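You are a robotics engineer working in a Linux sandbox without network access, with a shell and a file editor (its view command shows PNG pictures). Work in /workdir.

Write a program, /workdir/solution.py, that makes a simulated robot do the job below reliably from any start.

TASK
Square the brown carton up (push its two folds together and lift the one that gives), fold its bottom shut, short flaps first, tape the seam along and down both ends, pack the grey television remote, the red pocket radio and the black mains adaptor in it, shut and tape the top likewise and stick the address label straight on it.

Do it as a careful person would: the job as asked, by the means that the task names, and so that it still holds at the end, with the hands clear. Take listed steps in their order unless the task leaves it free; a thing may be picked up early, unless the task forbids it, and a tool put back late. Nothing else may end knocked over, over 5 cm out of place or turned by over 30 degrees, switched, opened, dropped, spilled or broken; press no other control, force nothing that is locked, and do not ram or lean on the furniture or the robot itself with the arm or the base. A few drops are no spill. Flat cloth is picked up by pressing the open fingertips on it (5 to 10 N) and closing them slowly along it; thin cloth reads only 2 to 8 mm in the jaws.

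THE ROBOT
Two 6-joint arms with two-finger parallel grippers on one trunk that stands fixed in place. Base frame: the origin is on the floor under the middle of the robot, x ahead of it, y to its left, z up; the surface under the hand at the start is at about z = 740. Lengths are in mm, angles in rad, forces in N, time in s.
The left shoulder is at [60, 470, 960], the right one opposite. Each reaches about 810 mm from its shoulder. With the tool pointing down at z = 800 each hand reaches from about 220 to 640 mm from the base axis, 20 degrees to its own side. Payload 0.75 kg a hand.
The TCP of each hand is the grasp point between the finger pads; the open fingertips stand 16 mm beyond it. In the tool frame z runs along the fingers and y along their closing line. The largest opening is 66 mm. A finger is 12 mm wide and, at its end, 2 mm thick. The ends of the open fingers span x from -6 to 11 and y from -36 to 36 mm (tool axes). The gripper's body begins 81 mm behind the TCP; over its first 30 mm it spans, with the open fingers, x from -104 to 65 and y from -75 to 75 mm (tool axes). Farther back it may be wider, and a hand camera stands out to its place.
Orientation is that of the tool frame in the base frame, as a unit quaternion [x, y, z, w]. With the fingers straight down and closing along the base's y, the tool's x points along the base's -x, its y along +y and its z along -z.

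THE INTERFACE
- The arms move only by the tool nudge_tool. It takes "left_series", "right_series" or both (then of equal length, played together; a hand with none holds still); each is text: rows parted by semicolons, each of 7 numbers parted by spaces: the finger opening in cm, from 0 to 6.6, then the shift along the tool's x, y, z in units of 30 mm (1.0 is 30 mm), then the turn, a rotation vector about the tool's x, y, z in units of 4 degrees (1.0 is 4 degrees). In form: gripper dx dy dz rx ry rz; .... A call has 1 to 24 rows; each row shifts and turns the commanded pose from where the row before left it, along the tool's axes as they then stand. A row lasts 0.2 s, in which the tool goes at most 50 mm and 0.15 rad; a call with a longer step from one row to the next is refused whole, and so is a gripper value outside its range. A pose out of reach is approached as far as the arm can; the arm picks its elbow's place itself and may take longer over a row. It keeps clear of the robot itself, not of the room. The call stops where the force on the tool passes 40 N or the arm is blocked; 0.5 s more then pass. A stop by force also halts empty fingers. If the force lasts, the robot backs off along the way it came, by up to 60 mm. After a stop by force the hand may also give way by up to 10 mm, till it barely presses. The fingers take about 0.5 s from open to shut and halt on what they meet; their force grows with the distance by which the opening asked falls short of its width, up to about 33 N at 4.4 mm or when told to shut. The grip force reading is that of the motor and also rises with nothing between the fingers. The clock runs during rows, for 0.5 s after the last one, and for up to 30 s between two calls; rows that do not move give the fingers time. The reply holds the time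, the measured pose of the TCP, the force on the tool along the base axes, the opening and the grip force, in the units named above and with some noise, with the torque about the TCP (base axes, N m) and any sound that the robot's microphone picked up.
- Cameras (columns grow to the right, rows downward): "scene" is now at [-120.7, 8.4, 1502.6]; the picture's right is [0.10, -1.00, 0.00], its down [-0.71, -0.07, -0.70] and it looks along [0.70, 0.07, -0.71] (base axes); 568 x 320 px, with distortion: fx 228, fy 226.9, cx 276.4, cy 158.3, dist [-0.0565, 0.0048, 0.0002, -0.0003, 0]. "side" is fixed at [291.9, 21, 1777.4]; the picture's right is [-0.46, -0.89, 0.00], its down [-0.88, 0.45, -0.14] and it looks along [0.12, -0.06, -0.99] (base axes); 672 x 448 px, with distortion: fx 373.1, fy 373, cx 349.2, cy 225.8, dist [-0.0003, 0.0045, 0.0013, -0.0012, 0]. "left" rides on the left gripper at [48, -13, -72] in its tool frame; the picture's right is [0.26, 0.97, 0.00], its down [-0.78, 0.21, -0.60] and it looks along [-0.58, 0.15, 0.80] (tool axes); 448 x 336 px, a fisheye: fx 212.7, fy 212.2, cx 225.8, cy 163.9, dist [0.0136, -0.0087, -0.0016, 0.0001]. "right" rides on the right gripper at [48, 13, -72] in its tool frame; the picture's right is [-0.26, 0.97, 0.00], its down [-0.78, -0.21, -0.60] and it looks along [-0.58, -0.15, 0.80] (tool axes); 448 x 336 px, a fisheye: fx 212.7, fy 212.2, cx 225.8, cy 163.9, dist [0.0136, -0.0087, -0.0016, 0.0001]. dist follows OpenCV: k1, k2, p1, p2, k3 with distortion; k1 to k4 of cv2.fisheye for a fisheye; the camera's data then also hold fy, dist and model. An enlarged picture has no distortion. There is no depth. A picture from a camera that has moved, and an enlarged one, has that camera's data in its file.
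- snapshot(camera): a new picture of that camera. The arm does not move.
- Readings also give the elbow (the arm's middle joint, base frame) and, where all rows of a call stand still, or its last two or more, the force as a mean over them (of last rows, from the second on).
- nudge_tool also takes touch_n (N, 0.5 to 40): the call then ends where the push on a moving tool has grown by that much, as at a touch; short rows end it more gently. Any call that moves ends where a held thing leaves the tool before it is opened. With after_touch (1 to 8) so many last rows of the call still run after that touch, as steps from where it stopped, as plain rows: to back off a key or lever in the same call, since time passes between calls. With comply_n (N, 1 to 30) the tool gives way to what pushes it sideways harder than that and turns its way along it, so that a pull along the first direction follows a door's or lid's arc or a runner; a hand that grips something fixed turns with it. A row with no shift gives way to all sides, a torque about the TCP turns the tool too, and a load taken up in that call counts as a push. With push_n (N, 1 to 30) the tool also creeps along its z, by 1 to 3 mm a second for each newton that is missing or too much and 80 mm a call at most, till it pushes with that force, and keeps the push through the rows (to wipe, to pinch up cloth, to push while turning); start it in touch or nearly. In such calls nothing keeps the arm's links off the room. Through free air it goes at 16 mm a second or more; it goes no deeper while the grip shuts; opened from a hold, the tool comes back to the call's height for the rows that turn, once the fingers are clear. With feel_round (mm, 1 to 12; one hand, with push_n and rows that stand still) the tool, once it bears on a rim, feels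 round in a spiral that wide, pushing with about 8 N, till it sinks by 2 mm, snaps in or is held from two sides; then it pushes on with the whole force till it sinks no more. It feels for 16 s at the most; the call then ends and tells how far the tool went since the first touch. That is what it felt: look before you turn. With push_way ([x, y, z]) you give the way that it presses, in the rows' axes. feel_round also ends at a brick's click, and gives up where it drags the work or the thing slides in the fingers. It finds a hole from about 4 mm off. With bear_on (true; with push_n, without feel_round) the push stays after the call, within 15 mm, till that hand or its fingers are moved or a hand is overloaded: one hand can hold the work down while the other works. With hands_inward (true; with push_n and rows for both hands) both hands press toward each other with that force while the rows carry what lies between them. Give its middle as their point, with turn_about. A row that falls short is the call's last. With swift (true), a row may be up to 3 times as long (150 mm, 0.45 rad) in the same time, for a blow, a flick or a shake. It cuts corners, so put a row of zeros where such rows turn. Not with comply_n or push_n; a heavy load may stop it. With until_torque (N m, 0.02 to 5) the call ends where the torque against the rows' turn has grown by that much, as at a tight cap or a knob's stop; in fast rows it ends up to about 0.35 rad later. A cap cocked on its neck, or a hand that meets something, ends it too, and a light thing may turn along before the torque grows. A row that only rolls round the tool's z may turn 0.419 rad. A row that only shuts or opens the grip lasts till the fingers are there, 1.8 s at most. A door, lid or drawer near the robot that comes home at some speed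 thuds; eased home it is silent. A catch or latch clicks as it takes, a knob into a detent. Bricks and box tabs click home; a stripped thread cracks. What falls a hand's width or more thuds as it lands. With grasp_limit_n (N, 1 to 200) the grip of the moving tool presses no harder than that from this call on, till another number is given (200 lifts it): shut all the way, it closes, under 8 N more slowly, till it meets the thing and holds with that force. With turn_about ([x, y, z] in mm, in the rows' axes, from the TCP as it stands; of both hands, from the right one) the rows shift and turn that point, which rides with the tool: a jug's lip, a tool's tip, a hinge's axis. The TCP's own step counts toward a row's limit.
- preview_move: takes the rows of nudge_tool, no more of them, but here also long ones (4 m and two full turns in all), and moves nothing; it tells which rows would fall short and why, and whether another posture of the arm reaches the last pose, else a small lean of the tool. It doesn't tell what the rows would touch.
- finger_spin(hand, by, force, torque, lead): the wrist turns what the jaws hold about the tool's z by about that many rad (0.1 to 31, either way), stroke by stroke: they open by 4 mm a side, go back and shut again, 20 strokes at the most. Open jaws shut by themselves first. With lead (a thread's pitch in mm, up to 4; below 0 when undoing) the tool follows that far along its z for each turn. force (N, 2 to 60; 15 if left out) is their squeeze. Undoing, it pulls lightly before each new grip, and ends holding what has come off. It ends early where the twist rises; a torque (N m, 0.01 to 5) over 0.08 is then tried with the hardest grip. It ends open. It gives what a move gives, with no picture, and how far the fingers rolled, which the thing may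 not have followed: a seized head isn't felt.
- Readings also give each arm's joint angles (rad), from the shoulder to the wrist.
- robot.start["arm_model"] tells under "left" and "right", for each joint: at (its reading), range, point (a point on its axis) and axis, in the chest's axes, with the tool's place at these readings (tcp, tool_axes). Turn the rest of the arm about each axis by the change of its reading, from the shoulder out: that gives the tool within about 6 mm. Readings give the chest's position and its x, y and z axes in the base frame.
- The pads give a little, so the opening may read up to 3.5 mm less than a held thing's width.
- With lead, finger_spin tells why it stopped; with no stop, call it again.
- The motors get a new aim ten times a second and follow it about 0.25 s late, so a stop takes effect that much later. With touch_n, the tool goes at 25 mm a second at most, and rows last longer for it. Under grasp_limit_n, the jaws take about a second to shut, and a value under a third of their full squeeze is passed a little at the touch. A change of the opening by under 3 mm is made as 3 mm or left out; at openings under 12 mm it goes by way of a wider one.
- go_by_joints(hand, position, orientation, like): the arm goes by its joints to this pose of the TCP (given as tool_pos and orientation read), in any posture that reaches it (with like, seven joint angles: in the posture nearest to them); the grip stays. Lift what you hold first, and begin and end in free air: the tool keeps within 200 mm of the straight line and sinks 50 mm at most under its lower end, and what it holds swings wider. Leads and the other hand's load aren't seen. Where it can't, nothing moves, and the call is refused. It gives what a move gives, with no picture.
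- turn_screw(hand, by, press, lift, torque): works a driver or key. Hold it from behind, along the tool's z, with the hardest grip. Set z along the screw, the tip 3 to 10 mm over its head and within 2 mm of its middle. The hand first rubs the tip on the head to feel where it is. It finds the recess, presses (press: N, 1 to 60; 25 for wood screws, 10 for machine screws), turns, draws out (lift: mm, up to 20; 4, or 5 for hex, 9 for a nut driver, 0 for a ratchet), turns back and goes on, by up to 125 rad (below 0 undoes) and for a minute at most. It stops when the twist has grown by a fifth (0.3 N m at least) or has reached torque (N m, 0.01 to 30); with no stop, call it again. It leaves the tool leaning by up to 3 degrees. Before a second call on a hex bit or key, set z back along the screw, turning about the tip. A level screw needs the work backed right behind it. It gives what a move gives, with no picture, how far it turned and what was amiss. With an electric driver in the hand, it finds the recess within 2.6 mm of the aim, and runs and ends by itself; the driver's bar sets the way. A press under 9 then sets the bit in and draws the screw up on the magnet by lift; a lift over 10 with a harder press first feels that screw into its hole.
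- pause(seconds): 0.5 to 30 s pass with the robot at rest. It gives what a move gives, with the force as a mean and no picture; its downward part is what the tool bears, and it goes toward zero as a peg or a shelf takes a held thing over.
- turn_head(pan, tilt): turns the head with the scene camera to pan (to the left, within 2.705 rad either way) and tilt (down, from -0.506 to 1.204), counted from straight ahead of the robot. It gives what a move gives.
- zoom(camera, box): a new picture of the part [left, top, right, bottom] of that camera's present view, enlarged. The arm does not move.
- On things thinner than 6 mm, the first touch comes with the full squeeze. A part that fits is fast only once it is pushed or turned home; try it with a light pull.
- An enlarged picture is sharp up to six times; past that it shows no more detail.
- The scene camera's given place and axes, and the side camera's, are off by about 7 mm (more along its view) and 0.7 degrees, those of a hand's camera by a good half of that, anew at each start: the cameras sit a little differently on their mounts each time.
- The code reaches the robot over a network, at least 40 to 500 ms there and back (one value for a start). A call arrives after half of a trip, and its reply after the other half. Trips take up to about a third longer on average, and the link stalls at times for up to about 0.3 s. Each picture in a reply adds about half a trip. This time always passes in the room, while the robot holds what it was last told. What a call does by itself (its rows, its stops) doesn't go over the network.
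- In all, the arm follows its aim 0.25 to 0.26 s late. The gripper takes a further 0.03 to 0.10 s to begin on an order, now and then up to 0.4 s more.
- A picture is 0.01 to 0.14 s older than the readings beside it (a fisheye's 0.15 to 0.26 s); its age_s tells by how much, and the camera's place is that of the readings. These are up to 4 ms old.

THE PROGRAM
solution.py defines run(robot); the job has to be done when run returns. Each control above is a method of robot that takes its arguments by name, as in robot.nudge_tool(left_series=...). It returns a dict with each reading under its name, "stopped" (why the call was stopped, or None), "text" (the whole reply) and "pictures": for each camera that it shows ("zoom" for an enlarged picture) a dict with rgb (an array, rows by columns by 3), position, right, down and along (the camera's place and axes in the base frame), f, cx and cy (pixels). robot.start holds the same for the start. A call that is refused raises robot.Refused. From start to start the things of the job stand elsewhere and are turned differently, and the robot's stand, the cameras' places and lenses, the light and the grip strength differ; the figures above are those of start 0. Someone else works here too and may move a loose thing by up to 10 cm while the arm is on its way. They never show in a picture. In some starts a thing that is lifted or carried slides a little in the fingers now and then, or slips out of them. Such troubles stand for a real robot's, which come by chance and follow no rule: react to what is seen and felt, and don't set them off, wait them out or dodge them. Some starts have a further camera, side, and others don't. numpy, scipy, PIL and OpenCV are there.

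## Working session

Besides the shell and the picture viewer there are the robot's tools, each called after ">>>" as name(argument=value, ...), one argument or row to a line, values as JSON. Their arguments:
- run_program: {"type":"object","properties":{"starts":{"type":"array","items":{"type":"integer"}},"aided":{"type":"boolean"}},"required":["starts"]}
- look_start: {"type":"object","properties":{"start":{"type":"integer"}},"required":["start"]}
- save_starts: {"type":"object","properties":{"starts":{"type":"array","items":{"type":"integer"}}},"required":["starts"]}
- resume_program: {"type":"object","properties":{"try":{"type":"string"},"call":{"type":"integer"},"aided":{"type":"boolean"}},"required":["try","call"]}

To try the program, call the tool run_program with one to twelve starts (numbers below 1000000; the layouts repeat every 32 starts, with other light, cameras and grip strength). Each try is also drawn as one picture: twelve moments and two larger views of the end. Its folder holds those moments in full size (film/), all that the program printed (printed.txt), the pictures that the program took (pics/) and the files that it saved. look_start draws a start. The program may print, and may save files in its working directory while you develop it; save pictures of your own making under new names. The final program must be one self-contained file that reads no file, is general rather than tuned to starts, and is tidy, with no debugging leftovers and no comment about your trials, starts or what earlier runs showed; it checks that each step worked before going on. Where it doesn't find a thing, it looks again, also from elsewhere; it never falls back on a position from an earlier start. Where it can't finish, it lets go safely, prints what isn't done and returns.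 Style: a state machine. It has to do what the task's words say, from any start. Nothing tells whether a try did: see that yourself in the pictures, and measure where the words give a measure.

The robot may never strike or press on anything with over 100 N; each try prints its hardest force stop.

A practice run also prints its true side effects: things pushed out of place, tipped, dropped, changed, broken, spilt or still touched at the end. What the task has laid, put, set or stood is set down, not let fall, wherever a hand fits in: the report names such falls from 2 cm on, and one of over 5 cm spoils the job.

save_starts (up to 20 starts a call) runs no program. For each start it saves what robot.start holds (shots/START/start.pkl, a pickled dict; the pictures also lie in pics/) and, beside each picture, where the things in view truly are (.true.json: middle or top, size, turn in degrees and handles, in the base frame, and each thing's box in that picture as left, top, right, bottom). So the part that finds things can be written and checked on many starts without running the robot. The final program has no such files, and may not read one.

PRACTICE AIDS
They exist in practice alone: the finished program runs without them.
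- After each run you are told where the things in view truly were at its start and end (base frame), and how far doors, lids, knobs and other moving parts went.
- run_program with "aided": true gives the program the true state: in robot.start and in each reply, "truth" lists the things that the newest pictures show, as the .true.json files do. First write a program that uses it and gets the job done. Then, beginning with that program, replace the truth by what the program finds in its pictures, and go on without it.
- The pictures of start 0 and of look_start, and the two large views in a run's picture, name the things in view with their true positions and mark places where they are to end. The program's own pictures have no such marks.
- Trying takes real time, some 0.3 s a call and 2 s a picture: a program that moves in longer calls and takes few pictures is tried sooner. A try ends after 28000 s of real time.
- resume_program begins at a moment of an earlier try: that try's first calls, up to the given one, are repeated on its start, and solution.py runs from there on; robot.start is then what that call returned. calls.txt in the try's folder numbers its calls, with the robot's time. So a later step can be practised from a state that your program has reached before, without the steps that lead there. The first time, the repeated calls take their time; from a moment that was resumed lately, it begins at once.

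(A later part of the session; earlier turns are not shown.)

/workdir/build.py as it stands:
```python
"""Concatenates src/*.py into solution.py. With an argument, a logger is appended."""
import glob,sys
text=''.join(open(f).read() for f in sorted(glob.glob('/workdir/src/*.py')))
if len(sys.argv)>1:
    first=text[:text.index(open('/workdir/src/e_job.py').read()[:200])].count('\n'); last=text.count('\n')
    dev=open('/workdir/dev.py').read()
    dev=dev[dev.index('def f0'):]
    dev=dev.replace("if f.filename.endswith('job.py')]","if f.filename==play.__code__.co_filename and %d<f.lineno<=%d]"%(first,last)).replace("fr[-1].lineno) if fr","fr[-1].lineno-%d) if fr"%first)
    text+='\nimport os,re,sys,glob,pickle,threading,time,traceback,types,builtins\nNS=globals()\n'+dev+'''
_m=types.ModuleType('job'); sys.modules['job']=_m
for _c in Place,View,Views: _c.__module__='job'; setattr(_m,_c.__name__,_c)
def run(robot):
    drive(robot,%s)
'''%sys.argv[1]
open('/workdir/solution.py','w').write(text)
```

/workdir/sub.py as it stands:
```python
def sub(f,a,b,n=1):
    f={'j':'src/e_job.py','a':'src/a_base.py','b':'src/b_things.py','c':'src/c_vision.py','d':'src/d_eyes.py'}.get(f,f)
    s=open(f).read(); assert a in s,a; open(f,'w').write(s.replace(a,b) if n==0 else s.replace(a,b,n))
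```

```bash
cd /workdir && sed -n 70,140p src/d_eyes.py && sed -n 200,235p src/c_vision.py && sed -n 215,300p src/e_job.py && sed -n 545,590p src/e_job.py
```

```text
        side = -170 * outward if side is None else side
        stands = [at_height(point + side - back * outward, 1030) for back in range(0, 200, 20)]
        fingers = [rot(np.cross(outward, Z), tilt) @ rot(np.cross(Z, side), lean) @ -Z for tilt in (0, 12, 24)]
        poses = [(p, frame(z, np.cross(point - p, z)) @ rot(Z, turn)) for turn in (0, 20, -20) for p in stands for z in fingers]
        unflipped = [pose for pose in poses if any(q[4] > 0.3 and abs(q[3]) < 1.6 for q in postures('right', *pose, 8))]
        require(unflipped, 'the right hand cannot look at %s' % np.round(point))
        arms.fly({'right': unflipped[0]})
        arms.grip('right', 66, rows=2)
        view = self.snapshot('right')
        arms.park('right')
        return view

    def search(self, name, fit, guess, size, least, spans=(40, 140), look=None, partly=False):
        """Looks for a thing near the guess, then farther from it, and then from the right hand if that is free.

        For a thing that may be partly hidden a poorer fit will do, if the head and the hand see it in the same place.
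        """
        look = look or self.look
        for reach in spans:
            place = fit(look(guess.origin, size + 2 * max(0, reach - 40)), guess, reach)
            if reach > 40:
                place = fit(look(place.origin, size), place, max(20, reach / 9))
            if place.score > least:
                return place
        glimpsed = partly and place.score > least - 0.13
        glances = [(place, 60, ())] * int(glimpsed) + [(guess, spans[-1], stand) for stand in ((), FROM_THE_RIGHT)]
        for aim, reach, stand in glances if self.arms.parked('right') else ():
            close = fit(self.glance(aim.origin, *stand), aim, reach)
            if close.score > least - 0.1 * (glimpsed and np.linalg.norm(close.origin - place.origin) < 45):
                return close
        raise Trouble('the %s is not to be seen' % name)

    def find(self, name, partly=False):
        """Where a thing lies: looked for where it was last seen, and else all over the bench."""
        height, turn, size = SOUGHT[name]
        shape = SHAPES[name]
        whole = 420 if shape.shades else 150
        guess, spans = (self.seen[name], (40, whole)) if name in self.seen else (Place([470, -230, height], 0), (whole,))
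        least = 0.76 if shape.shades else 0.5
        place = self.search(name, lambda *where: shape.locate(*where, turn), guess, size, least, spans, partly=partly)
        self.seen[name] = Place(place.origin, wrap(place.yaw, 180)) if name in ITEMS else place
        return self.seen[name]

    def shifted(self, name, by, least):
        """Whether a thing is no longer where it was last seen."""
        guess = self.seen[name]
        place = SHAPES[name].locate(self.look(guess.origin, SOUGHT[name][2]), guess, by, 2)
        return place.score < least

    def confirm(self, name, hand):
        """Where a thing lies by the camera of the hand that is about to take it."""
        self.arms.grip(hand, 66, rows=1)
        guess = self.seen[name]
        place = SHAPES[name].locate(self.snapshot(hand), guess, 30, 180 if name in ITEMS else 15)
        place = Place(place.origin, guess.yaw + wrap(place.yaw - guess.yaw, 180), score=place.score)
        off = guess.local(place.origin) / [26 if name in ITEMS else 14, 14, 1]
        still = np.linalg.norm(off) < 1 and abs(place.yaw - guess.yaw) < 10
        require(place.score > 0.62 and still, 'the %s has been moved' % name)
        return place
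        scores = [np.mean(scores, 0)] if scores else []
        if blur:
            scores.append(view.edges(placed(self.edges, poses), blur).mean(1))
        return np.mean(scores, 0)

    def fits(self, view, guess, reach, turn):
        """The places within reach and turn of the guess where the picture shows the thing best."""
        stages = [(12, None), (4.5, 2)] if self.shades else [(5.5, 2)]
        stages += [(1.4, 1.2), (0.4, 0.7)]
        step, blur = stages[0]
        poses = nearby(np.r_[guess.origin, guess.yaw], reach, step, turn, step * self.per_mm)
        scores, fits = self.match(view, poses, blur), []
        apart = 1.6 * step * np.array([1, 1, 1, self.per_mm])
        for _ in range(5 + int(reach // 100)):
            pose = poses[scores.argmax()]
            scores[(abs(poses - pose) < apart).all(1)] = 0
            for step, blur in stages[1:]:
                close = nearby(pose, 3.1 * step, step, min(turn, 3.1 * step * self.per_mm), step * self.per_mm)
                fine = self.match(view, close, blur)
                pose = close[fine.argmax()]
            fits.append(Place(pose[:3], pose[3], score=fine.max()))
        return fits

    def locate(self, view, guess, reach, turn):
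        return best(self.fits(view, guess, reach, turn))


def best(places):
    return max(places, key=lambda place: place.score)


def placed(points, poses):
    poses = poses.reshape((-1,) + (1,) * (points.ndim - 1) + (4,))
    cos, sin = cosd(poses[..., 3]), sind(poses[..., 3])
    along, across, up = np.moveaxis(points, -1, 0)
    return np.stack([along * cos - across * sin, along * sin + across * cos, up + 0 * cos], -1) + poses[..., :3]
        arms.fly({'right': raised(pose(0, 0, 70), 120)}, {'right': 50})
        arms.go('right', pose(0, 0, 70))
        arms.creep({'right': [pose(0, 0)]}, speed=90)
        arms.grip('right', 0)
        arms.go('right', *[raised(pose(*step), 8) for step in ((0, 15), (0.15, 30), (0.4, 45), (0.65, 58), (0.85, 68), (1, 76))])
        arms.go('right', pose(1, 83))
        arms.creep({'right': [pose(1, 90)]})
        arms.grip('right', 40)
        arms.shift('right', 90 * Z)
        arms.park('right')
        self.box = self.on_site()
        self.find_box()
        return 'fold_short'

    # ------------------------------------------------------------ folding

    def on_site(self):
        """The middle of the rim, at the height of the upper long flaps' hinges, of a carton on its site."""
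        return Place(self.site.at(up=WALL + (CARD if self.upright else FLAP)), self.site.yaw)

    def find_box(self, shut=False):
        guess = self.box or self.on_site()
        if shut:
            self.box = self.eyes.search('shut carton', fit_shut_box, guess, 420, 0.37, (24, 110), self.eyes.look_twice)
        else:
            self.box = self.eyes.search('open carton', lambda *where: fit_open_box(*where, self.flaps), guess, 440, 0.55)
        return self.box

    def fold_short(self):
        for which, end in enumerate((-1, 1)):
            for creases in range(4):
                box = self.centred_box()
                angle = box.flaps[which] if self.flaps[which] else 0
                if angle > 79:
                    break
                require(creases < 3, 'a short flap does not stay down')
                self.crease_short(box, end, angle)
                self.arms.park('right')
                self.flaps[which] = 86
        return 'fold_long'

    def centred_box(self):
        """Finds the open carton. If it has strayed, takes it by its right long flap and drags it back to its site."""
        arms, box, site = self.arms, self.find_box(), self.on_site()
        if np.linalg.norm(box.origin - site.origin) < 22 and abs(box.yaw - site.yaw) < 8:
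            return box

        def on_flap(place, angle, up=0):
            return by_tip(place.at(0, 55 * sind(angle) - 77, 55 * cosd(angle) - 4 + up), leaning(place.u, 0, place.v))

        arms.fly({'right': on_flap(box, self.flaps[3], 70)}, {'right': 60})
        arms.creep({'right': [on_flap(box, self.flaps[3]), on_flap(box, 0)]})
        arms.grip('right', 0)
        arms.go('right', on_flap(site, 0), speed=50, spin=15, steady=True)
        arms.grip('right', 40)
        arms.shift('right', 70 * Z)
        arms.park('right')
        self.box, self.flaps[3] = site, self.flaps[3] / 3
        return self.find_box()

    def crease_short(self, box, end, start):
        """Turns a short flap in by pinching it, lays it flat and then overbends it, so that it stays down."""
        arms, out = self.arms, end * box.u
        lean = 0.12 if end > 0 else 0
        hinge = box.at(110 * end, 8 + 70 * lean, -4.5)

        def axes(tilt):
            return frame(out * sind(tilt) - Z * cosd(tilt) + lean * box.v, -box.u)

        def on_flap(angle, radius, tilt, opening, up=0):
            face = hinge + radius * (Z * cosd(angle) - out * sind(angle)) + CARD * (out * cosd(angle) + Z * sind(angle))
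            return by_tip(face - opening / 2 * (out * cosd(tilt) + Z * sind(tilt)) + up * Z, axes(tilt))

        def over(inward, up):
            return by_tip(hinge - inward * out + up * Z, axes(0))

        def creep(*poses):
            arms.creep({'right': poses})

        arms.fly({'right': over(start / 2, 100)}, {'right': 64 if start else 50})
        creep(over(start / 2 - 2, 54))
        arms.grip('right', 0)
        creep(*[on_flap(angle, 54, angle, CARD, -1) for angle in (8, 16, 25)])
        creep(*[on_flap(angle, 54, angle, CARD, -2) for angle in (33, 42, 52)])
        for opening, angle, radius, tilt in (16, 64, 50, 46), (34, 77, 46, 20), (45, 88, 44, 0):
            arms.grip('right', opening)
            arms.park('left')
        along, across, up = self.box.local(Gun(arms, self.box).roller())
        if np.hypot(along, across) < 200:
            self.rise('right', 75 - up)
            arms.go('right', (p + (self.box.origin[2] + 65 - TABLE) * Z, axes))
        arms.go('right', (p + 15 * Z, axes))
        arms.creep({'right': way[:1]})
        arms.go('right', *way[1:], steady=True)
        arms.held, self.gun_out = None, False
        arms.grip('right', 66, rows=4)
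        arms.shift('right', 90 * Z)
        arms.park('right')
        return 'check_tape'

    def check_tape(self):
        """Looks at the near end from the head, at the far end from the right hand and, against glare, at the seam from both."""
        self.flaps[2:] = 53, 53
        sprung = fit_open_box(self.eyes.look(self.box.origin, 560), self.box, 110, self.flaps)
        if sprung.score > 0.5:
            self.box = sprung
        if sprung.score > 0.6 and max(sprung.flaps[2:]) < 25:
            self.flaps[2:] = sprung.flaps[2:]
            return 'fold_short'
        box = self.find_box(shut=True)
        front, back = self.eyes.look(box.origin, 380), self.eyes.glance(box.at(HALF_LONG), 130 * box.u - 60 * box.v)
        near, far = ([(end * HALF_LONG, -down) for down in range(12, 41, 7)] for end in (-1, 1))
        seam = np.mean(front.taped(box, SEAM) | back.taped(box, SEAM))
        if seam > 0.94 and front.taped(box, near).all() and back.taped(box, far).all():
            self.steps_done = 4 if self.upright else 2
            return 'take_label' if self.upright else 'turn_over'
        self.setbacks['tapes', self.upright] += 1
        require(self.setbacks['tapes', self.upright] < 7, 'the tape does not stick')
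        if seam < 0.6 and sprung.score > 0.55 and max(sprung.flaps[2:]) < 70:
            self.box = sprung
            self.centred_box()
        return 'fold_long'

    # ------------------------------------------------------------ turning over and packing

    def turn_over(self):
        """The hands press the long walls between them. The left is the pivot, while the right rolls the carton over."""
        arms, box = self.arms, self.box
        self.choose_site(-195, -7)
        lean = max(self.stretch(box), self.stretch(self.site))

        def hands(off, *steps):
```

```bash
cd /workdir && grep -n "def find" -A3 dry.py dev.py | head -20; sed -i 's/def find(self, *name)/def find(self,name,partly=False)/; s/def find(s, *name)/def find(s,name,partly=False)/' dry.py dev.py; python3 - <<'E'
from sub import sub
sub('j',"                if angle > 79:\n","                if angle > (79 if creases < 3 else 72):\n")
E
grep -n "def find" dry.py; (time DROOP=8 timeout 100 python3 dry.py $(seq 0 28) 2>&1 | grep -E '!|cannot|tilt0|no room|Error|Traceback') 2>&1 | tail -20; python3 build.py
```

```text
dry.py:19:    def find(s,name):
dry.py-20-        if name not in s.seen:
dry.py-21-            s.T.setdefault('red tape gun',{'centre':np.array(s.T['address label']['centre'])+[-174,-410,-46],'yaw':10}); s.seen[name]=true_place(s.T,name)[1]
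dry.py-22-        return s.seen[name]
19:    def find(s,name,partly=False):

real	0m29.496s
user	0m29.626s
sys	0m0.044s
```

>>> run_program(
  starts=[289,292,295,298,301,304,307,310,313,316,319,322],
)

```text
start 289: the program ran to its end; ended at 1207 s after 690 calls; force stops 0; side effects: none; picture: runs/098_start289/film.png
truly, at the start (base frame, mm): brown carton middle [477.0, -202.0, 742.0], turned -92.0 degrees; grey television remote middle [407.0, 142.0, 750.0], turned 93.0 degrees; brown carton inside top [437.0, -200.0, 818.0], turned -92.0 degrees; red pocket radio middle [424.0, 43.0, 754.0], turned -76.0 degrees; black mains adaptor middle [537.0, 67.0, 755.0], turned -88.0 degrees; address label middle [653.0, -79.0, 815.0], turned -97.0 degrees; brown carton front bottom flap middle [393.0, -199.0, 742.0], turned to 0.0 degrees (shut 90.0, open 0.0); brown carton left bottom flap middle [398.0, -164.0, 748.0], turned to 0.0 degrees (shut 90.0, open 0.0); brown carton back bottom flap middle [389.0, -349.0, 751.0], turned to 0.0 degrees (shut 90.0, open 0.0); brown carton left wall middle [478.0, -166.0, 748.0], turned to 2.0 degrees (shut 90.0, open 0.0); brown carton right bottom flap middle [391.0, -384.0, 744.0], turned to -0.0 degrees (shut 90.0, open 0.0); brown carton back wall middle [472.0, -351.0, 751.0], turned to 178.0 degrees (shut 90.0, open 0.0); brown carton left top flap middle [558.0, -169.0, 748.0], turned to 0.0 degrees (shut 90.0, open 0.0); brown carton front top flap middle [561.0, -204.0, 742.0], turned to 0.0 degrees (shut 90.0, open 0.0); brown carton back top flap middle [556.0, -354.0, 751.0], turned to 0.0 degrees (shut 90.0, open 0.0); red tape gun middle [442.0, -540.0, 769.0], turned 15.0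 degrees
truly, at the end (base frame, mm): brown carton middle [404.0, -102.0, 787.0], turned -10.0 degrees; grey television remote middle [398.0, -136.0, 757.0], turned 82.0 degrees; brown carton inside top [391.0, -178.0, 748.0], turned -10.0 degrees; red pocket radio middle [380.0, -178.0, 787.0], turned 176.0 degrees; black mains adaptor middle [391.0, -217.0, 760.0], turned -96.0 degrees; address label middle [397.0, -156.0, 835.0], turned -101.0 degrees; red tape gun middle [443.0, -536.0, 769.0], turned 18.0 degrees; brown carton back wall middle [380.0, -254.0, 787.0], turned to 91.2 degrees (shut 90.0, open 0.0); brown carton back top flap middle [387.0, -216.0, 833.0], turned to 90.1 degrees (shut 90.0, open 0.0); brown carton right top flap middle [464.0, -191.0, 829.0], turned to 90.0 degrees (shut 90.0, open 0.0); brown carton left top flap middle [319.0, -165.0, 829.0], turned to 90.0 degrees (shut 90.0, open 0.0)
truly, parts that move: brown carton front bottom flap turns from 90 (shut) to 0 (open) degrees: 0 at the start, 0 to 90.4 on the way, 90 at the end; brown carton left bottom flap turns from 90 (shut) to 0 (open) degrees: 0 at the start, 0 to 149.6 on the way, 89.7 at the end; brown carton back bottom flap turns from 90 (shut) to 0 (open) degrees: 0 at the start, -7.9 to 90.4 on the way, 90 at the end; brown carton left wall turns from 90 (shut) to 0 (open) degrees: 2 at the start, 2 to 135 on the way, 88.8 at the end; brown carton right bottom flap turns from 90 (shut) to 0 (open) degrees: -0 at the start, -0 to 150.5 on the way, 89.7 at the end; brown carton back wall turns from 90 (shut) to 0 (open) degrees: 178 at the start, 45 to 178 on the way, 91.2 at the end; brown carton left top flap turns from 90 (shut) to 0 (open) degrees: 0 at the start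, -1 to 143.5 on the way, 90 at the end; brown carton front top flap turns from 90 (shut) to 0 (open) degrees: 0 at the start, -32.6 to 90.3 on the way, 90.3 at the end

start 292: the program ran to its end; ended at 1015 s after 595 calls; force stops 1, the hardest at 40 N; side effects: none; picture: runs/098_start292/film.png
truly, at the start (base frame, mm): grey television remote middle [452.0, 122.0, 750.0], turned -91.0 degrees; brown carton inside top [445.0, -155.0, 818.0], turned -83.0 degrees; red pocket radio middle [473.0, 46.0, 754.0], turned -102.0 degrees; black mains adaptor middle [596.0, 50.0, 755.0], turned -72.0 degrees; address label middle [661.0, -90.0, 815.0], turned -89.0 degrees; brown carton back bottom flap middle [421.0, -309.0, 751.0], turned to 0.0 degrees (shut 90.0, open 0.0); brown carton back wall middle [504.0, -298.0, 751.0], turned to 178.0 degrees (shut 90.0, open 0.0); brown carton right bottom flap middle [429.0, -343.0, 744.0], turned to -0.0 degrees (shut 90.0, open 0.0); brown carton right wall middle [508.0, -333.0, 744.0], turned to 2.0 degrees (shut 90.0, open 0.0); brown carton back top flap middle [587.0, -287.0, 751.0], turned to 0.0 degrees (shut 90.0, open 0.0); red tape gun middle [494.0, -485.0, 769.0], turned 8.0 degrees; brown carton front bottom flap middle [402.0, -160.0, 742.0], turned to 0.0 degrees (shut 90.0, open 0.0); brown carton left bottom flap middle [401.0, -125.0, 748.0], turned to 0.0 degrees (shut 90.0, open 0.0); brown carton left wall middle [480.0, -115.0, 748.0], turned to 2.0 degrees (shut 90.0, open 0.0); brown carton front top flap middle [568.0, -139.0, 742.0], turned to 0.0 degrees (shut 90.0, open 0.0); brown carton left top flap middle [560.0, -104.0, 748.0], turned to 0.0 degrees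 (shut 90.0, open 0.0)
truly, at the end (base frame, mm): brown carton middle [413.0, -106.0, 788.0], turned -9.0 degrees; grey television remote middle [409.0, -140.0, 757.0], turned -98.0 degrees; brown carton inside top [401.0, -182.0, 748.0], turned -9.0 degrees; red pocket radio middle [413.0, -181.0, 787.0], turned 170.0 degrees; black mains adaptor middle [394.0, -219.0, 760.0], turned -99.0 degrees; address label middle [412.0, -159.0, 835.0], turned -102.0 degrees; red tape gun middle [496.0, -477.0, 769.0], turned 10.0 degrees; brown carton back top flap middle [395.0, -220.0, 833.0], turned to 90.1 degrees (shut 90.0, open 0.0); brown carton back wall middle [389.0, -258.0, 787.0], turned to 90.3 degrees (shut 90.0, open 0.0); mug middle [170.0, -860.0, 847.0], turned 110.0 degrees; brown carton left top flap middle [328.0, -170.0, 829.0], turned to 90.0 degrees (shut 90.0, open 0.0); brown carton right top flap middle [474.0, -193.0, 829.0], turned to 90.0 degrees (shut 90.0, open 0.0)
truly, parts that move: brown carton back bottom flap turns from 90 (shut) to 0 (open) degrees: 0 at the start, -7.2 to 90.5 on the way, 89.9 at the end; brown carton back wall turns from 90 (shut) to 0 (open) degrees: 178 at the start, 45 to 178 on the way, 90.3 at the end; brown carton right bottom flap turns from 90 (shut) to 0 (open) degrees: -0 at the start, -0 to 148.7 on the way, 89.7 at the end; brown carton right wall turns from 90 (shut) to 0 (open) degrees: 2 at the start, 2 to 135 on the way, 89.7 at the end; brown carton back top flap turns from 90 (shut) to 0 (open) degrees: 0 at the start, -54.5 to 90.3 on the way, 90.1 at the end; brown carton front bottom flap turns from 90 (shut) to 0 (open) degrees: 0 at the start, 0 to 90.5 on the way, 90 at the end; brown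 carton left bottom flap turns from 90 (shut) to 0 (open) degrees: 0 at the start, -0.4 to 153.2 on the way, 89.7 at the end; brown carton left wall turns from 90 (shut) to 0 (open) degrees: 2 at the start, 2 to 135 on the way, 89.7 at the end

start 295: the program ran to its end; ended at 1187 s after 639 calls; force stops 3, the hardest at 44 N; side effects: none; picture: runs/098_start295/film.png
truly, at the start (base frame, mm): grey television remote middle [381.0, 180.0, 750.0], turned 84.0 degrees; brown carton inside top [394.0, -94.0, 818.0], turned -79.0 degrees; red pocket radio middle [326.0, 81.0, 754.0], turned -87.0 degrees; black mains adaptor middle [565.0, 110.0, 755.0], turned -96.0 degrees; address label middle [613.0, -33.0, 815.0], turned -100.0 degrees; brown carton back bottom flap middle [378.0, -250.0, 751.0], turned to 0.0 degrees (shut 90.0, open 0.0); brown carton back wall middle [461.0, -234.0, 751.0], turned to 178.0 degrees (shut 90.0, open 0.0); brown carton front bottom flap middle [351.0, -102.0, 742.0], turned to 0.0 degrees (shut 90.0, open 0.0); brown carton right bottom flap middle [389.0, -283.0, 744.0], turned to -0.0 degrees (shut 90.0, open 0.0); brown carton left bottom flap middle [348.0, -67.0, 748.0], turned to 0.0 degrees (shut 90.0, open 0.0); brown carton left wall middle [427.0, -52.0, 748.0], turned to 2.0 degrees (shut 90.0, open 0.0); brown carton back top flap middle [543.0, -219.0, 751.0], turned to 0.0 degrees (shut 90.0, open 0.0); brown carton front top flap middle [516.0, -71.0, 742.0], turned to 0.0 degrees (shut 90.0, open 0.0); brown carton left top flap middle [505.0, -38.0, 748.0], turned to 0.0 degrees (shut 90.0, open 0.0); red tape gun middle [452.0, -412.0, 769.0], turned 11.0 degrees; label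 feeder middle [639.0, -38.0, 777.0], turned -100.0 degrees
truly, at the end (base frame, mm): brown carton middle [372.0, -112.0, 788.0], turned -5.0 degrees; grey television remote middle [373.0, -150.0, 757.0], turned 84.0 degrees; brown carton inside top [364.0, -189.0, 748.0], turned -5.0 degrees; red pocket radio middle [353.0, -201.0, 789.0], turned 173.0 degrees; black mains adaptor middle [365.0, -214.0, 760.0], turned -96.0 degrees; address label middle [367.0, -164.0, 835.0], turned -96.0 degrees; red tape gun middle [471.0, -418.0, 769.0], turned 8.0 degrees; brown carton back top flap middle [359.0, -227.0, 833.0], turned to 90.1 degrees (shut 90.0, open 0.0); brown carton back wall middle [356.0, -265.0, 787.0], turned to 89.4 degrees (shut 90.0, open 0.0); mug middle [120.0, -810.0, 847.0], turned 110.0 degrees; brown carton left top flap middle [290.0, -183.0, 829.0], turned to 90.0 degrees (shut 90.0, open 0.0); brown carton right top flap middle [437.0, -195.0, 829.0], turned to 90.0 degrees (shut 90.0, open 0.0)
truly, parts that move: brown carton back bottom flap turns from 90 (shut) to 0 (open) degrees: 0 at the start, -8.2 to 90.5 on the way, 89.9 at the end; brown carton back wall turns from 90 (shut) to 0 (open) degrees: 178 at the start, 45 to 178 on the way, 89.4 at the end; brown carton front bottom flap turns from 90 (shut) to 0 (open) degrees: 0 at the start, 0 to 90.4 on the way, 89.9 at the end; brown carton right bottom flap turns from 90 (shut) to 0 (open) degrees: -0 at the start, -0 to 149.7 on the way, 89.7 at the end; brown carton left bottom flap turns from 90 (shut) to 0 (open) degrees: 0 at the start, -0.2 to 150.8 on the way, 89.7 at the end; brown carton left wall turns from 90 (shut) to 0 (open) degrees: 2 at the start, 2 to 135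 on the way, 90.6 at the end; brown carton back top flap turns from 90 (shut) to 0 (open) degrees: 0 at the start, -54.6 to 90.3 on the way, 90.1 at the end; brown carton front top flap turns from 90 (shut) to 0 (open) degrees: 0 at the start, -32.5 to 90.3 on the way, 90.3 at the end
square: the arm was stopped in row 3 (right hand): the force on the tool passed its limit at 44 N (the readings are from after the stop); the commanded pose is now the measured one
pack: the arm was stopped in row 6 (right hand): the held thing left the tool; the commanded pose is now the measured one

start 298: the program ran to its end; ended at 1455 s after 795 calls; force stops 0; side effects: none; picture: runs/098_start298/film.png
truly, at the start (base frame, mm): grey television remote middle [456.0, 78.0, 750.0], turned -86.0 degrees; brown carton inside top [439.0, -248.0, 818.0], turned -68.0 degrees; red pocket radio middle [383.0, -16.0, 754.0], turned -91.0 degrees; black mains adaptor middle [601.0, 52.0, 755.0], turned -84.0 degrees; address label middle [659.0, -134.0, 815.0], turned -90.0 degrees; brown carton back bottom flap middle [454.0, -404.0, 751.0], turned to 0.0 degrees (shut 90.0, open 0.0); brown carton back wall middle [532.0, -373.0, 751.0], turned to 178.0 degrees (shut 90.0, open 0.0); brown carton front bottom flap middle [398.0, -265.0, 742.0], turned to 0.0 degrees (shut 90.0, open 0.0); brown carton left bottom flap middle [389.0, -231.0, 748.0], turned to 0.0 degrees (shut 90.0, open 0.0); brown carton left wall middle [463.0, -201.0, 748.0], turned to 2.0 degrees (shut 90.0, open 0.0); brown carton right bottom flap middle [471.0, -435.0, 744.0], turned to -0.0 degrees (shut 90.0, open 0.0); brown carton back top flap middle [610.0, -341.0, 751.0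], turned to 0.0 degrees (shut 90.0, open 0.0); brown carton front top flap middle [554.0, -202.0, 742.0], turned to 0.0 degrees (shut 90.0, open 0.0); brown carton left top flap middle [537.0, -171.0, 748.0], turned to 0.0 degrees (shut 90.0, open 0.0); brown carton right top flap middle [619.0, -375.0, 744.0], turned to -0.0 degrees (shut 90.0, open 0.0); red tape gun middle [502.0, -586.0, 769.0], turned 3.0 degrees
truly, at the end (base frame, mm): brown carton middle [380.0, -98.0, 787.0], turned 2.0 degrees; grey television remote middle [384.0, -134.0, 757.0], turned -89.0 degrees; brown carton inside top [382.0, -175.0, 748.0], turned 2.0 degrees; red pocket radio middle [367.0, -183.0, 789.0], turned 180.0 degrees; black mains adaptor middle [384.0, -204.0, 760.0], turned -91.0 degrees; address label middle [391.0, -148.0, 835.0], turned -89.0 degrees; red tape gun middle [500.0, -572.0, 769.0], turned 4.0 degrees; brown carton back top flap middle [381.0, -214.0, 833.0], turned to 90.1 degrees (shut 90.0, open 0.0); brown carton back wall middle [383.0, -252.0, 787.0], turned to 89.1 degrees (shut 90.0, open 0.0); brown carton left top flap middle [308.0, -179.0, 829.0], turned to 90.0 degrees (shut 90.0, open 0.0)
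truly, parts that move: brown carton back bottom flap turns from 90 (shut) to 0 (open) degrees: 0 at the start, -6.7 to 90.4 on the way, 90 at the end; brown carton back wall turns from 90 (shut) to 0 (open) degrees: 178 at the start, 46.2 to 178 on the way, 89.1 at the end; brown carton front bottom flap turns from 90 (shut) to 0 (open) degrees: 0 at the start, 0 to 90.3 on the way, 90 at the end; brown carton left bottom flap turns from 90 (shut) to 0 (open) degrees: 0 at the start, 0 to 151.3 on the way, 89.7 at the end; brown carton left wall turns from 90 (shut) to 0 (open) degrees: 2 at the start, 2 to 133.8 on the way, 90.9 at the end; brown carton right bottom flap turns from 90 (shut) to 0 (open) degrees: -0 at the start, -0.2 to 146.9 on the way, 89.7 at the end; brown carton back top flap turns from 90 (shut) to 0 (open) degrees: 0 at the start, -52 to 90.3 on the way, 90.1 at the end; brown carton front top flap turns from 90 (shut) to 0 (open) degrees: 0 at the start, -33.5 to 90.3 on the way, 90.3 at the end

start 301: the program ran to its end; ended at 1113 s after 614 calls; force stops 0; side effects: none; picture: runs/098_start301/film.png
truly, at the start (base frame, mm): grey television remote middle [367.0, 111.0, 750.0], turned -88.0 degrees; brown carton inside top [343.0, -132.0, 818.0], turned -88.0 degrees; red pocket radio middle [323.0, 44.0, 754.0], turned 89.0 degrees; black mains adaptor middle [545.0, 80.0, 755.0], turned -90.0 degrees; address label middle [629.0, -100.0, 815.0], turned -90.0 degrees; brown carton back wall middle [388.0, -280.0, 751.0], turned to 178.0 degrees (shut 90.0, open 0.0); brown carton back top flap middle [471.0, -278.0, 751.0], turned to 0.0 degrees (shut 90.0, open 0.0); brown carton back bottom flap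 middle [304.0, -283.0, 751.0], turned to 0.0 degrees (shut 90.0, open 0.0); brown carton front top flap middle [466.0, -128.0, 742.0], turned to 0.0 degrees (shut 90.0, open 0.0); brown carton left wall middle [381.0, -96.0, 748.0], turned to 2.0 degrees (shut 90.0, open 0.0); brown carton front bottom flap middle [299.0, -133.0, 742.0], turned to 0.0 degrees (shut 90.0, open 0.0); brown carton left top flap middle [461.0, -93.0, 748.0], turned to 0.0 degrees (shut 90.0, open 0.0); brown carton left bottom flap middle [302.0, -98.0, 748.0], turned to 0.0 degrees (shut 90.0, open 0.0); red tape gun middle [455.0, -510.0, 769.0], turned 10.0 degrees; label feeder middle [655.0, -100.0, 777.0], turned -90.0 degrees; carton leaflet middle [738.0, -380.0, 873.0], turned -90.0 degrees
truly, at the end (base frame, mm): brown carton middle [388.0, -92.0, 788.0], turned -4.0 degrees; grey television remote middle [387.0, -126.0, 757.0], turned -94.0 degrees; brown carton inside top [382.0, -168.0, 748.0], turned -4.0 degrees; red pocket radio middle [393.0, -179.0, 789.0], turned -4.0 degrees; black mains adaptor middle [381.0, -193.0, 760.0], turned -93.0 degrees; address label middle [382.0, -142.0, 835.0], turned -94.0 degrees; red tape gun middle [454.0, -501.0, 769.0], turned 12.0 degrees; brown carton back top flap middle [382.0, -207.0, 833.0], turned to 90.0 degrees (shut 90.0, open 0.0); brown carton back wall middle [379.0, -245.0, 787.0], turned to 91.3 degrees (shut 90.0, open 0.0); brown carton left top flap middle [310.0, -162.0, 829.0], turned to 90.0 degrees (shut 90.0, open 0.0); brown carton right top flap middle [457.0, -175.0, 829.0], turned to 90.0 degrees (shut 90.0, open 0.0)
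truly, parts that move: brown carton back wall turns from 90 (shut) to 0 (open) degrees: 178 at the start, 45 to 178 on the way, 91.3 at the end; brown carton back top flap turns from 90 (shut) to 0 (open) degrees: 0 at the start, -54.4 to 90.3 on the way, 90 at the end; brown carton back bottom flap turns from 90 (shut) to 0 (open) degrees: 0 at the start, -6.8 to 90.4 on the way, 89.9 at the end; brown carton front top flap turns from 90 (shut) to 0 (open) degrees: 0 at the start, -29 to 90.3 on the way, 90.3 at the end; brown carton left wall turns from 90 (shut) to 0 (open) degrees: 2 at the start, 2 to 135 on the way, 88.7 at the end; brown carton front bottom flap turns from 90 (shut) to 0 (open) degrees: 0 at the start, 0 to 90.4 on the way, 89.9 at the end; brown carton left top flap turns from 90 (shut) to 0 (open) degrees: 0 at the start, -2.3 to 143.7 on the way, 90 at the end; brown carton left bottom flap turns from 90 (shut) to 0 (open) degrees: 0 at the start, 0 to 149.8 on the way, 89.7 at the end
pack: there was no room to take the things
pack: the arm was stopped in row 3 (right hand): the held thing left the tool; the commanded pose is now the measured one

start 304: the program ran to its end; ended at 1032 s after 597 calls; force stops 0; side effects: none; picture: runs/098_start304/film.png
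truly, at the start (base frame, mm): brown carton middle [426.0, -137.0, 742.0], turned -87.0 degrees; grey television remote middle [366.0, 145.0, 750.0], turned 77.0 degrees; brown carton inside top [387.0, -139.0, 818.0], turned -87.0 degrees; red pocket radio middle [422.0, 37.0, 754.0], turned 66.0 degrees; black mains adaptor middle [557.0, 111.0, 755.0], turned -58.0 degrees; address label middle [640.0, -77.0, 815.0], turned -88.0 degrees; brown carton back bottom flap middle [352.0, -291.0, 751.0], turned to 0.0 degrees (shut 90.0, open 0.0); brown carton front bottom flap middle [343.0, -142.0, 742.0], turned to 0.0 degrees (shut 90.0, open 0.0); brown carton left bottom flap middle [345.0, -106.0, 748.0], turned to 0.0 degrees (shut 90.0, open 0.0); brown carton back wall middle [436.0, -286.0, 751.0], turned to 178.0 degrees (shut 90.0, open 0.0); brown carton left wall middle [424.0, -102.0, 748.0], turned to 2.0 degrees (shut 90.0, open 0.0); brown carton right bottom flap middle [358.0, -326.0, 744.0], turned to -0.0 degrees (shut 90.0, open 0.0); brown carton back top flap middle [519.0, -281.0, 751.0], turned to 0.0 degrees (shut 90.0, open 0.0); brown carton front top flap middle [510.0, -132.0, 742.0], turned to 0.0 degrees (shut 90.0, open 0.0); brown carton left top flap middle [504.0, -97.0, 748.0], turned to 0.0 degrees (shut 90.0, open 0.0); red tape gun middle [456.0, -469.0, 769.0], turned 17.0 degrees
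truly, at the end (base frame, mm): brown carton middle [388.0, -115.0, 787.0], turned -11.0 degrees; grey television remote middle [383.0, -152.0, 757.0], turned 80.0 degrees; brown carton inside top [373.0, -190.0, 748.0], turned -11.0 degrees; red pocket radio middle [385.0, -190.0, 787.0], turned -9.0 degrees; black mains adaptor middle [365.0, -228.0, 760.0], turned -100.0 degrees; address label middle [382.0, -167.0, 835.0], turned -102.0 degrees; red tape gun middle [458.0, -464.0, 769.0], turned 17.0 degrees; brown carton back top flap middle [367.0, -229.0, 833.0], turned to 90.0 degrees (shut 90.0, open 0.0); brown carton back wall middle [359.0, -266.0, 787.0], turned to 90.4 degrees (shut 90.0, open 0.0); brown carton right top flap middle [446.0, -205.0, 829.0], turned to 90.0 degrees (shut 90.0, open 0.0); brown carton left top flap middle [301.0, -176.0, 829.0], turned to 90.0 degrees (shut 90.0, open 0.0)
truly, parts that move: brown carton back bottom flap turns from 90 (shut) to 0 (open) degrees: 0 at the start, -6.9 to 90.4 on the way, 90 at the end; brown carton front bottom flap turns from 90 (shut) to 0 (open) degrees: 0 at the start, 0 to 90.4 on the way, 90 at the end; brown carton left bottom flap turns from 90 (shut) to 0 (open) degrees: 0 at the start, 0 to 150.7 on the way, 89.7 at the end; brown carton back wall turns from 90 (shut) to 0 (open) degrees: 178 at the start, 45 to 178 on the way, 90.4 at the end; brown carton left wall turns from 90 (shut) to 0 (open) degrees: 2 at the start, 2 to 135 on the way, 89.6 at the end; brown carton right bottom flap turns from 90 (shut) to 0 (open) degrees: -0 at the start, -0 to 149.5 on the way, 89.7 at the end; brown carton back top flap turns from 90 (shut) to 0 (open) degrees: 0 at the start, -54.2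 to 90.3 on the way, 90 at the end; brown carton front top flap turns from 90 (shut) to 0 (open) degrees: 0 at the start, -30.8 to 90.3 on the way, 90.3 at the end

start 307: the program ran to its end; ended at 1173 s after 666 calls; force stops 0; side effects: none; picture: runs/098_start307/film.png
truly, at the start (base frame, mm): grey television remote middle [370.0, 162.0, 750.0], turned -86.0 degrees; brown carton inside top [374.0, -75.0, 818.0], turned -105.0 degrees; red pocket radio middle [338.0, 87.0, 754.0], turned -89.0 degrees; black mains adaptor middle [530.0, 140.0, 755.0], turned -77.0 degrees; address label middle [596.0, -45.0, 815.0], turned -81.0 degrees; brown carton back bottom flap middle [293.0, -209.0, 751.0], turned to 0.0 degrees (shut 90.0, open 0.0); brown carton left bottom flap middle [344.0, -31.0, 748.0], turned to 0.0 degrees (shut 90.0, open 0.0); brown carton back wall middle [374.0, -230.0, 751.0], turned to 178.0 degrees (shut 90.0, open 0.0); brown carton front bottom flap middle [331.0, -64.0, 742.0], turned to 0.0 degrees (shut 90.0, open 0.0); brown carton left wall middle [421.0, -51.0, 748.0], turned to 2.0 degrees (shut 90.0, open 0.0); brown carton back top flap middle [456.0, -251.0, 751.0], turned to 0.0 degrees (shut 90.0, open 0.0); brown carton front top flap middle [493.0, -106.0, 742.0], turned to 0.0 degrees (shut 90.0, open 0.0); brown carton left top flap middle [498.0, -71.0, 748.0], turned to 0.0 degrees (shut 90.0, open 0.0); label feeder middle [622.0, -41.0, 777.0], turned -81.0 degrees; white spinner cap middle [545.0, -214.0, 1378.0], turned -90.0 degrees; red tape gun middle [405.0, -451.0, 769.0], turned 11.0 degrees
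truly, at the end (base frame, mm): brown carton middle [376.0, -94.0, 787.0], turned -12.0 degrees; grey television remote middle [373.0, -131.0, 757.0], turned -101.0 degrees; brown carton inside top [361.0, -169.0, 748.0], turned -12.0 degrees; red pocket radio middle [354.0, -163.0, 787.0], turned 169.0 degrees; black mains adaptor middle [357.0, -206.0, 760.0], turned -102.0 degrees; address label middle [368.0, -147.0, 835.0], turned -103.0 degrees; red tape gun middle [402.0, -446.0, 769.0], turned 12.0 degrees; brass thumb nut middle [542.0, -466.0, 1374.0], turned -90.0 degrees; brass thumb nut middle [542.0, -420.0, 1374.0], turned -90.0 degrees; orange television supply board middle [572.0, -610.0, 1391.0], turned -90.0 degrees; brass thumb nut middle [542.0, -374.0, 1374.0], turned -90.0 degrees; brown carton back wall middle [344.0, -244.0, 787.0], turned to 89.6 degrees (shut 90.0, open 0.0); brown carton back top flap middle [352.0, -207.0, 833.0], turned to 90.1 degrees (shut 90.0, open 0.0); ribbed board rest middle [645.0, -610.0, 1370.0], turned -90.0 degrees; brown carton right top flap middle [432.0, -184.0, 829.0], turned to 90.0 degrees (shut 90.0, open 0.0); mug middle [70.0, -810.0, 847.0], turned 110.0 degrees
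truly, parts that move: brown carton back bottom flap turns from 90 (shut) to 0 (open) degrees: 0 at the start, -8.2 to 90.5 on the way, 90 at the end; brown carton left bottom flap turns from 90 (shut) to 0 (open) degrees: 0 at the start, -0.4 to 151.3 on the way, 89.7 at the end; brown carton back wall turns from 90 (shut) to 0 (open) degrees: 178 at the start, 45 to 178 on the way, 89.6 at the end; brown carton front bottom flap turns from 90 (shut) to 0 (open) degrees: 0 at the start, 0 to 90.5 on the way, 90 at the end; brown carton left wall turns from 90 (shut) to 0 (open) degrees: 2 at the start, 2 to 135 on the way, 90.4 at the end; brown carton back top flap turns from 90 (shut) to 0 (open) degrees: 0 at the start, -54.9 to 90.3 on the way, 90.1 at the end; brown carton front top flap turns from 90 (shut) to 0 (open) degrees: 0 at the start, -33 to 90.3 on the way, 90.3 at the end; brown carton left top flap turns from 90 (shut) to 0 (open) degrees: 0 at the start, -1.8 to 143.7 on the way, 90 at the end

start 310: the program ran to its end; ended at 1023 s after 579 calls; force stops 0; side effects: none; picture: runs/098_start310/film.png
truly, at the start (base frame, mm): brown carton middle [422.0, -155.0, 742.0], turned -87.0 degrees; grey television remote middle [403.0, 121.0, 750.0], turned -95.0 degrees; brown carton inside top [382.0, -156.0, 818.0], turned -87.0 degrees; red pocket radio middle [371.0, 48.0, 754.0], turned -89.0 degrees; black mains adaptor middle [567.0, 48.0, 755.0], turned -75.0 degrees; address label middle [642.0, -83.0, 815.0], turned -94.0 degrees; brown carton back bottom flap middle [345.0, -308.0, 751.0], turned to 0.0 degrees (shut 90.0, open 0.0); brown carton front bottom flap middle [338.0, -159.0, 742.0], turned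 to 0.0 degrees (shut 90.0, open 0.0); brown carton left bottom flap middle [340.0, -123.0, 748.0], turned to 0.0 degrees (shut 90.0, open 0.0); brown carton back wall middle [429.0, -304.0, 751.0], turned to 178.0 degrees (shut 90.0, open 0.0); brown carton right bottom flap middle [351.0, -343.0, 744.0], turned to -0.0 degrees (shut 90.0, open 0.0); brown carton left wall middle [420.0, -119.0, 748.0], turned to 2.0 degrees (shut 90.0, open 0.0); brown carton back top flap middle [513.0, -300.0, 751.0], turned to 0.0 degrees (shut 90.0, open 0.0); brown carton front top flap middle [506.0, -151.0, 742.0], turned to 0.0 degrees (shut 90.0, open 0.0); brown carton left top flap middle [500.0, -116.0, 748.0], turned to 0.0 degrees (shut 90.0, open 0.0); red tape gun middle [443.0, -524.0, 769.0], turned 12.0 degrees
truly, at the end (base frame, mm): brown carton middle [391.0, -101.0, 788.0], turned -12.0 degrees; grey television remote middle [384.0, -139.0, 757.0], turned -100.0 degrees; brown carton inside top [376.0, -176.0, 748.0], turned -12.0 degrees; red pocket radio middle [377.0, -185.0, 789.0], turned 168.0 degrees; black mains adaptor middle [372.0, -201.0, 760.0], turned -101.0 degrees; address label middle [383.0, -154.0, 835.0], turned -102.0 degrees; red tape gun middle [454.0, -516.0, 769.0], turned 13.0 degrees; brown carton back wall middle [365.0, -252.0, 787.0], turned to 92.0 degrees (shut 90.0, open 0.0); brown carton back top flap middle [372.0, -215.0, 833.0], turned to 90.1 degrees (shut 90.0, open 0.0); brown carton right top flap middle [450.0, -192.0, 829.0], turned to 90.0 degrees (shut 90.0, open 0.0); mug middle [120.0, -860.0, 847.0], turned 110.0 degrees
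truly, parts that move: brown carton back bottom flap turns from 90 (shut) to 0 (open) degrees: 0 at the start, -6.6 to 90.4 on the way, 89.9 at the end; brown carton front bottom flap turns from 90 (shut) to 0 (open) degrees: 0 at the start, 0 to 90.3 on the way, 89.9 at the end; brown carton left bottom flap turns from 90 (shut) to 0 (open) degrees: 0 at the start, 0 to 150.6 on the way, 89.7 at the end; brown carton back wall turns from 90 (shut) to 0 (open) degrees: 178 at the start, 45 to 178 on the way, 92 at the end; brown carton right bottom flap turns from 90 (shut) to 0 (open) degrees: -0 at the start, -0.1 to 151.1 on the way, 89.7 at the end; brown carton left wall turns from 90 (shut) to 0 (open) degrees: 2 at the start, 2 to 135 on the way, 88 at the end; brown carton back top flap turns from 90 (shut) to 0 (open) degrees: 0 at the start, -54.5 to 90.3 on the way, 90.1 at the end; brown carton front top flap turns from 90 (shut) to 0 (open) degrees: 0 at the start, -33.1 to 90.3 on the way, 90.3 at the end

start 313: the program ran to its end; ended at 1205 s after 691 calls; force stops 0; side effects: none; picture: runs/098_start313/film.png
truly, at the start (base frame, mm): brown carton middle [445.0, -180.0, 742.0], turned -104.0 degrees; grey television remote middle [367.0, 118.0, 750.0], turned -88.0 degrees; brown carton inside top [407.0, -170.0, 818.0], turned -104.0 degrees; red pocket radio middle [407.0, 29.0, 754.0], turned -85.0 degrees; black mains adaptor middle [547.0, 107.0, 755.0], turned -103.0 degrees; address label middle [622.0, -89.0, 815.0], turned -83.0 degrees; brown carton back wall middle [408.0, -325.0, 751.0], turned to 178.0 degrees (shut 90.0, open 0.0); brown carton front bottom flap middle [364.0, -159.0, 742.0],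 turned to 0.0 degrees (shut 90.0, open 0.0); brown carton left wall middle [454.0, -145.0, 748.0], turned to 2.0 degrees (shut 90.0, open 0.0); brown carton back bottom flap middle [327.0, -304.0, 751.0], turned to 0.0 degrees (shut 90.0, open 0.0); brown carton left bottom flap middle [376.0, -126.0, 748.0], turned to 0.0 degrees (shut 90.0, open 0.0); brown carton right bottom flap middle [322.0, -339.0, 744.0], turned to -0.0 degrees (shut 90.0, open 0.0); brown carton front top flap middle [526.0, -200.0, 742.0], turned to 0.0 degrees (shut 90.0, open 0.0); brown carton back top flap middle [489.0, -345.0, 751.0], turned to 0.0 degrees (shut 90.0, open 0.0); brown carton left top flap middle [531.0, -165.0, 748.0], turned to 0.0 degrees (shut 90.0, open 0.0); label feeder middle [648.0, -86.0, 777.0], turned -83.0 degrees
truly, at the end (base frame, mm): brown carton middle [373.0, -89.0, 788.0], turned -10.0 degrees; grey television remote middle [372.0, -125.0, 757.0], turned -99.0 degrees; brown carton inside top [359.0, -165.0, 748.0], turned -10.0 degrees; red pocket radio middle [349.0, -174.0, 789.0], turned 172.0 degrees; black mains adaptor middle [361.0, -190.0, 760.0], turned -98.0 degrees; address label middle [366.0, -140.0, 835.0], turned -100.0 degrees; red tape gun middle [449.0, -529.0, 769.0], turned 24.0 degrees; brown carton back top flap middle [356.0, -204.0, 833.0], turned to 90.0 degrees (shut 90.0, open 0.0); brown carton back wall middle [349.0, -241.0, 787.0], turned to 91.6 degrees (shut 90.0, open 0.0); brass thumb nut middle [592.0, -424.0, 1374.0], turned -90.0 degrees; brown carton right top flap middle [433.0, -179.0, 829.0], turned to 90.0 degrees (shut 90.0, open 0.0)
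truly, parts that move: brown carton back wall turns from 90 (shut) to 0 (open) degrees: 178 at the start, 45 to 178 on the way, 91.6 at the end; brown carton front bottom flap turns from 90 (shut) to 0 (open) degrees: 0 at the start, 0 to 90.3 on the way, 89.9 at the end; brown carton left wall turns from 90 (shut) to 0 (open) degrees: 2 at the start, 2 to 135 on the way, 88.4 at the end; brown carton back bottom flap turns from 90 (shut) to 0 (open) degrees: 0 at the start, -7.2 to 90.4 on the way, 89.9 at the end; brown carton left bottom flap turns from 90 (shut) to 0 (open) degrees: 0 at the start, 0 to 149 on the way, 89.7 at the end; brown carton right bottom flap turns from 90 (shut) to 0 (open) degrees: -0 at the start, -0 to 150.1 on the way, 89.7 at the end; brown carton front top flap turns from 90 (shut) to 0 (open) degrees: 0 at the start, -29.4 to 90.3 on the way, 90.3 at the end; brown carton back top flap turns from 90 (shut) to 0 (open) degrees: 0 at the start, -54.3 to 90.3 on the way, 90 at the end

start 316: the program ran to its end; ended at 1145 s after 550 calls; force stops 0; side effects: none; picture: runs/098_start316/film.png
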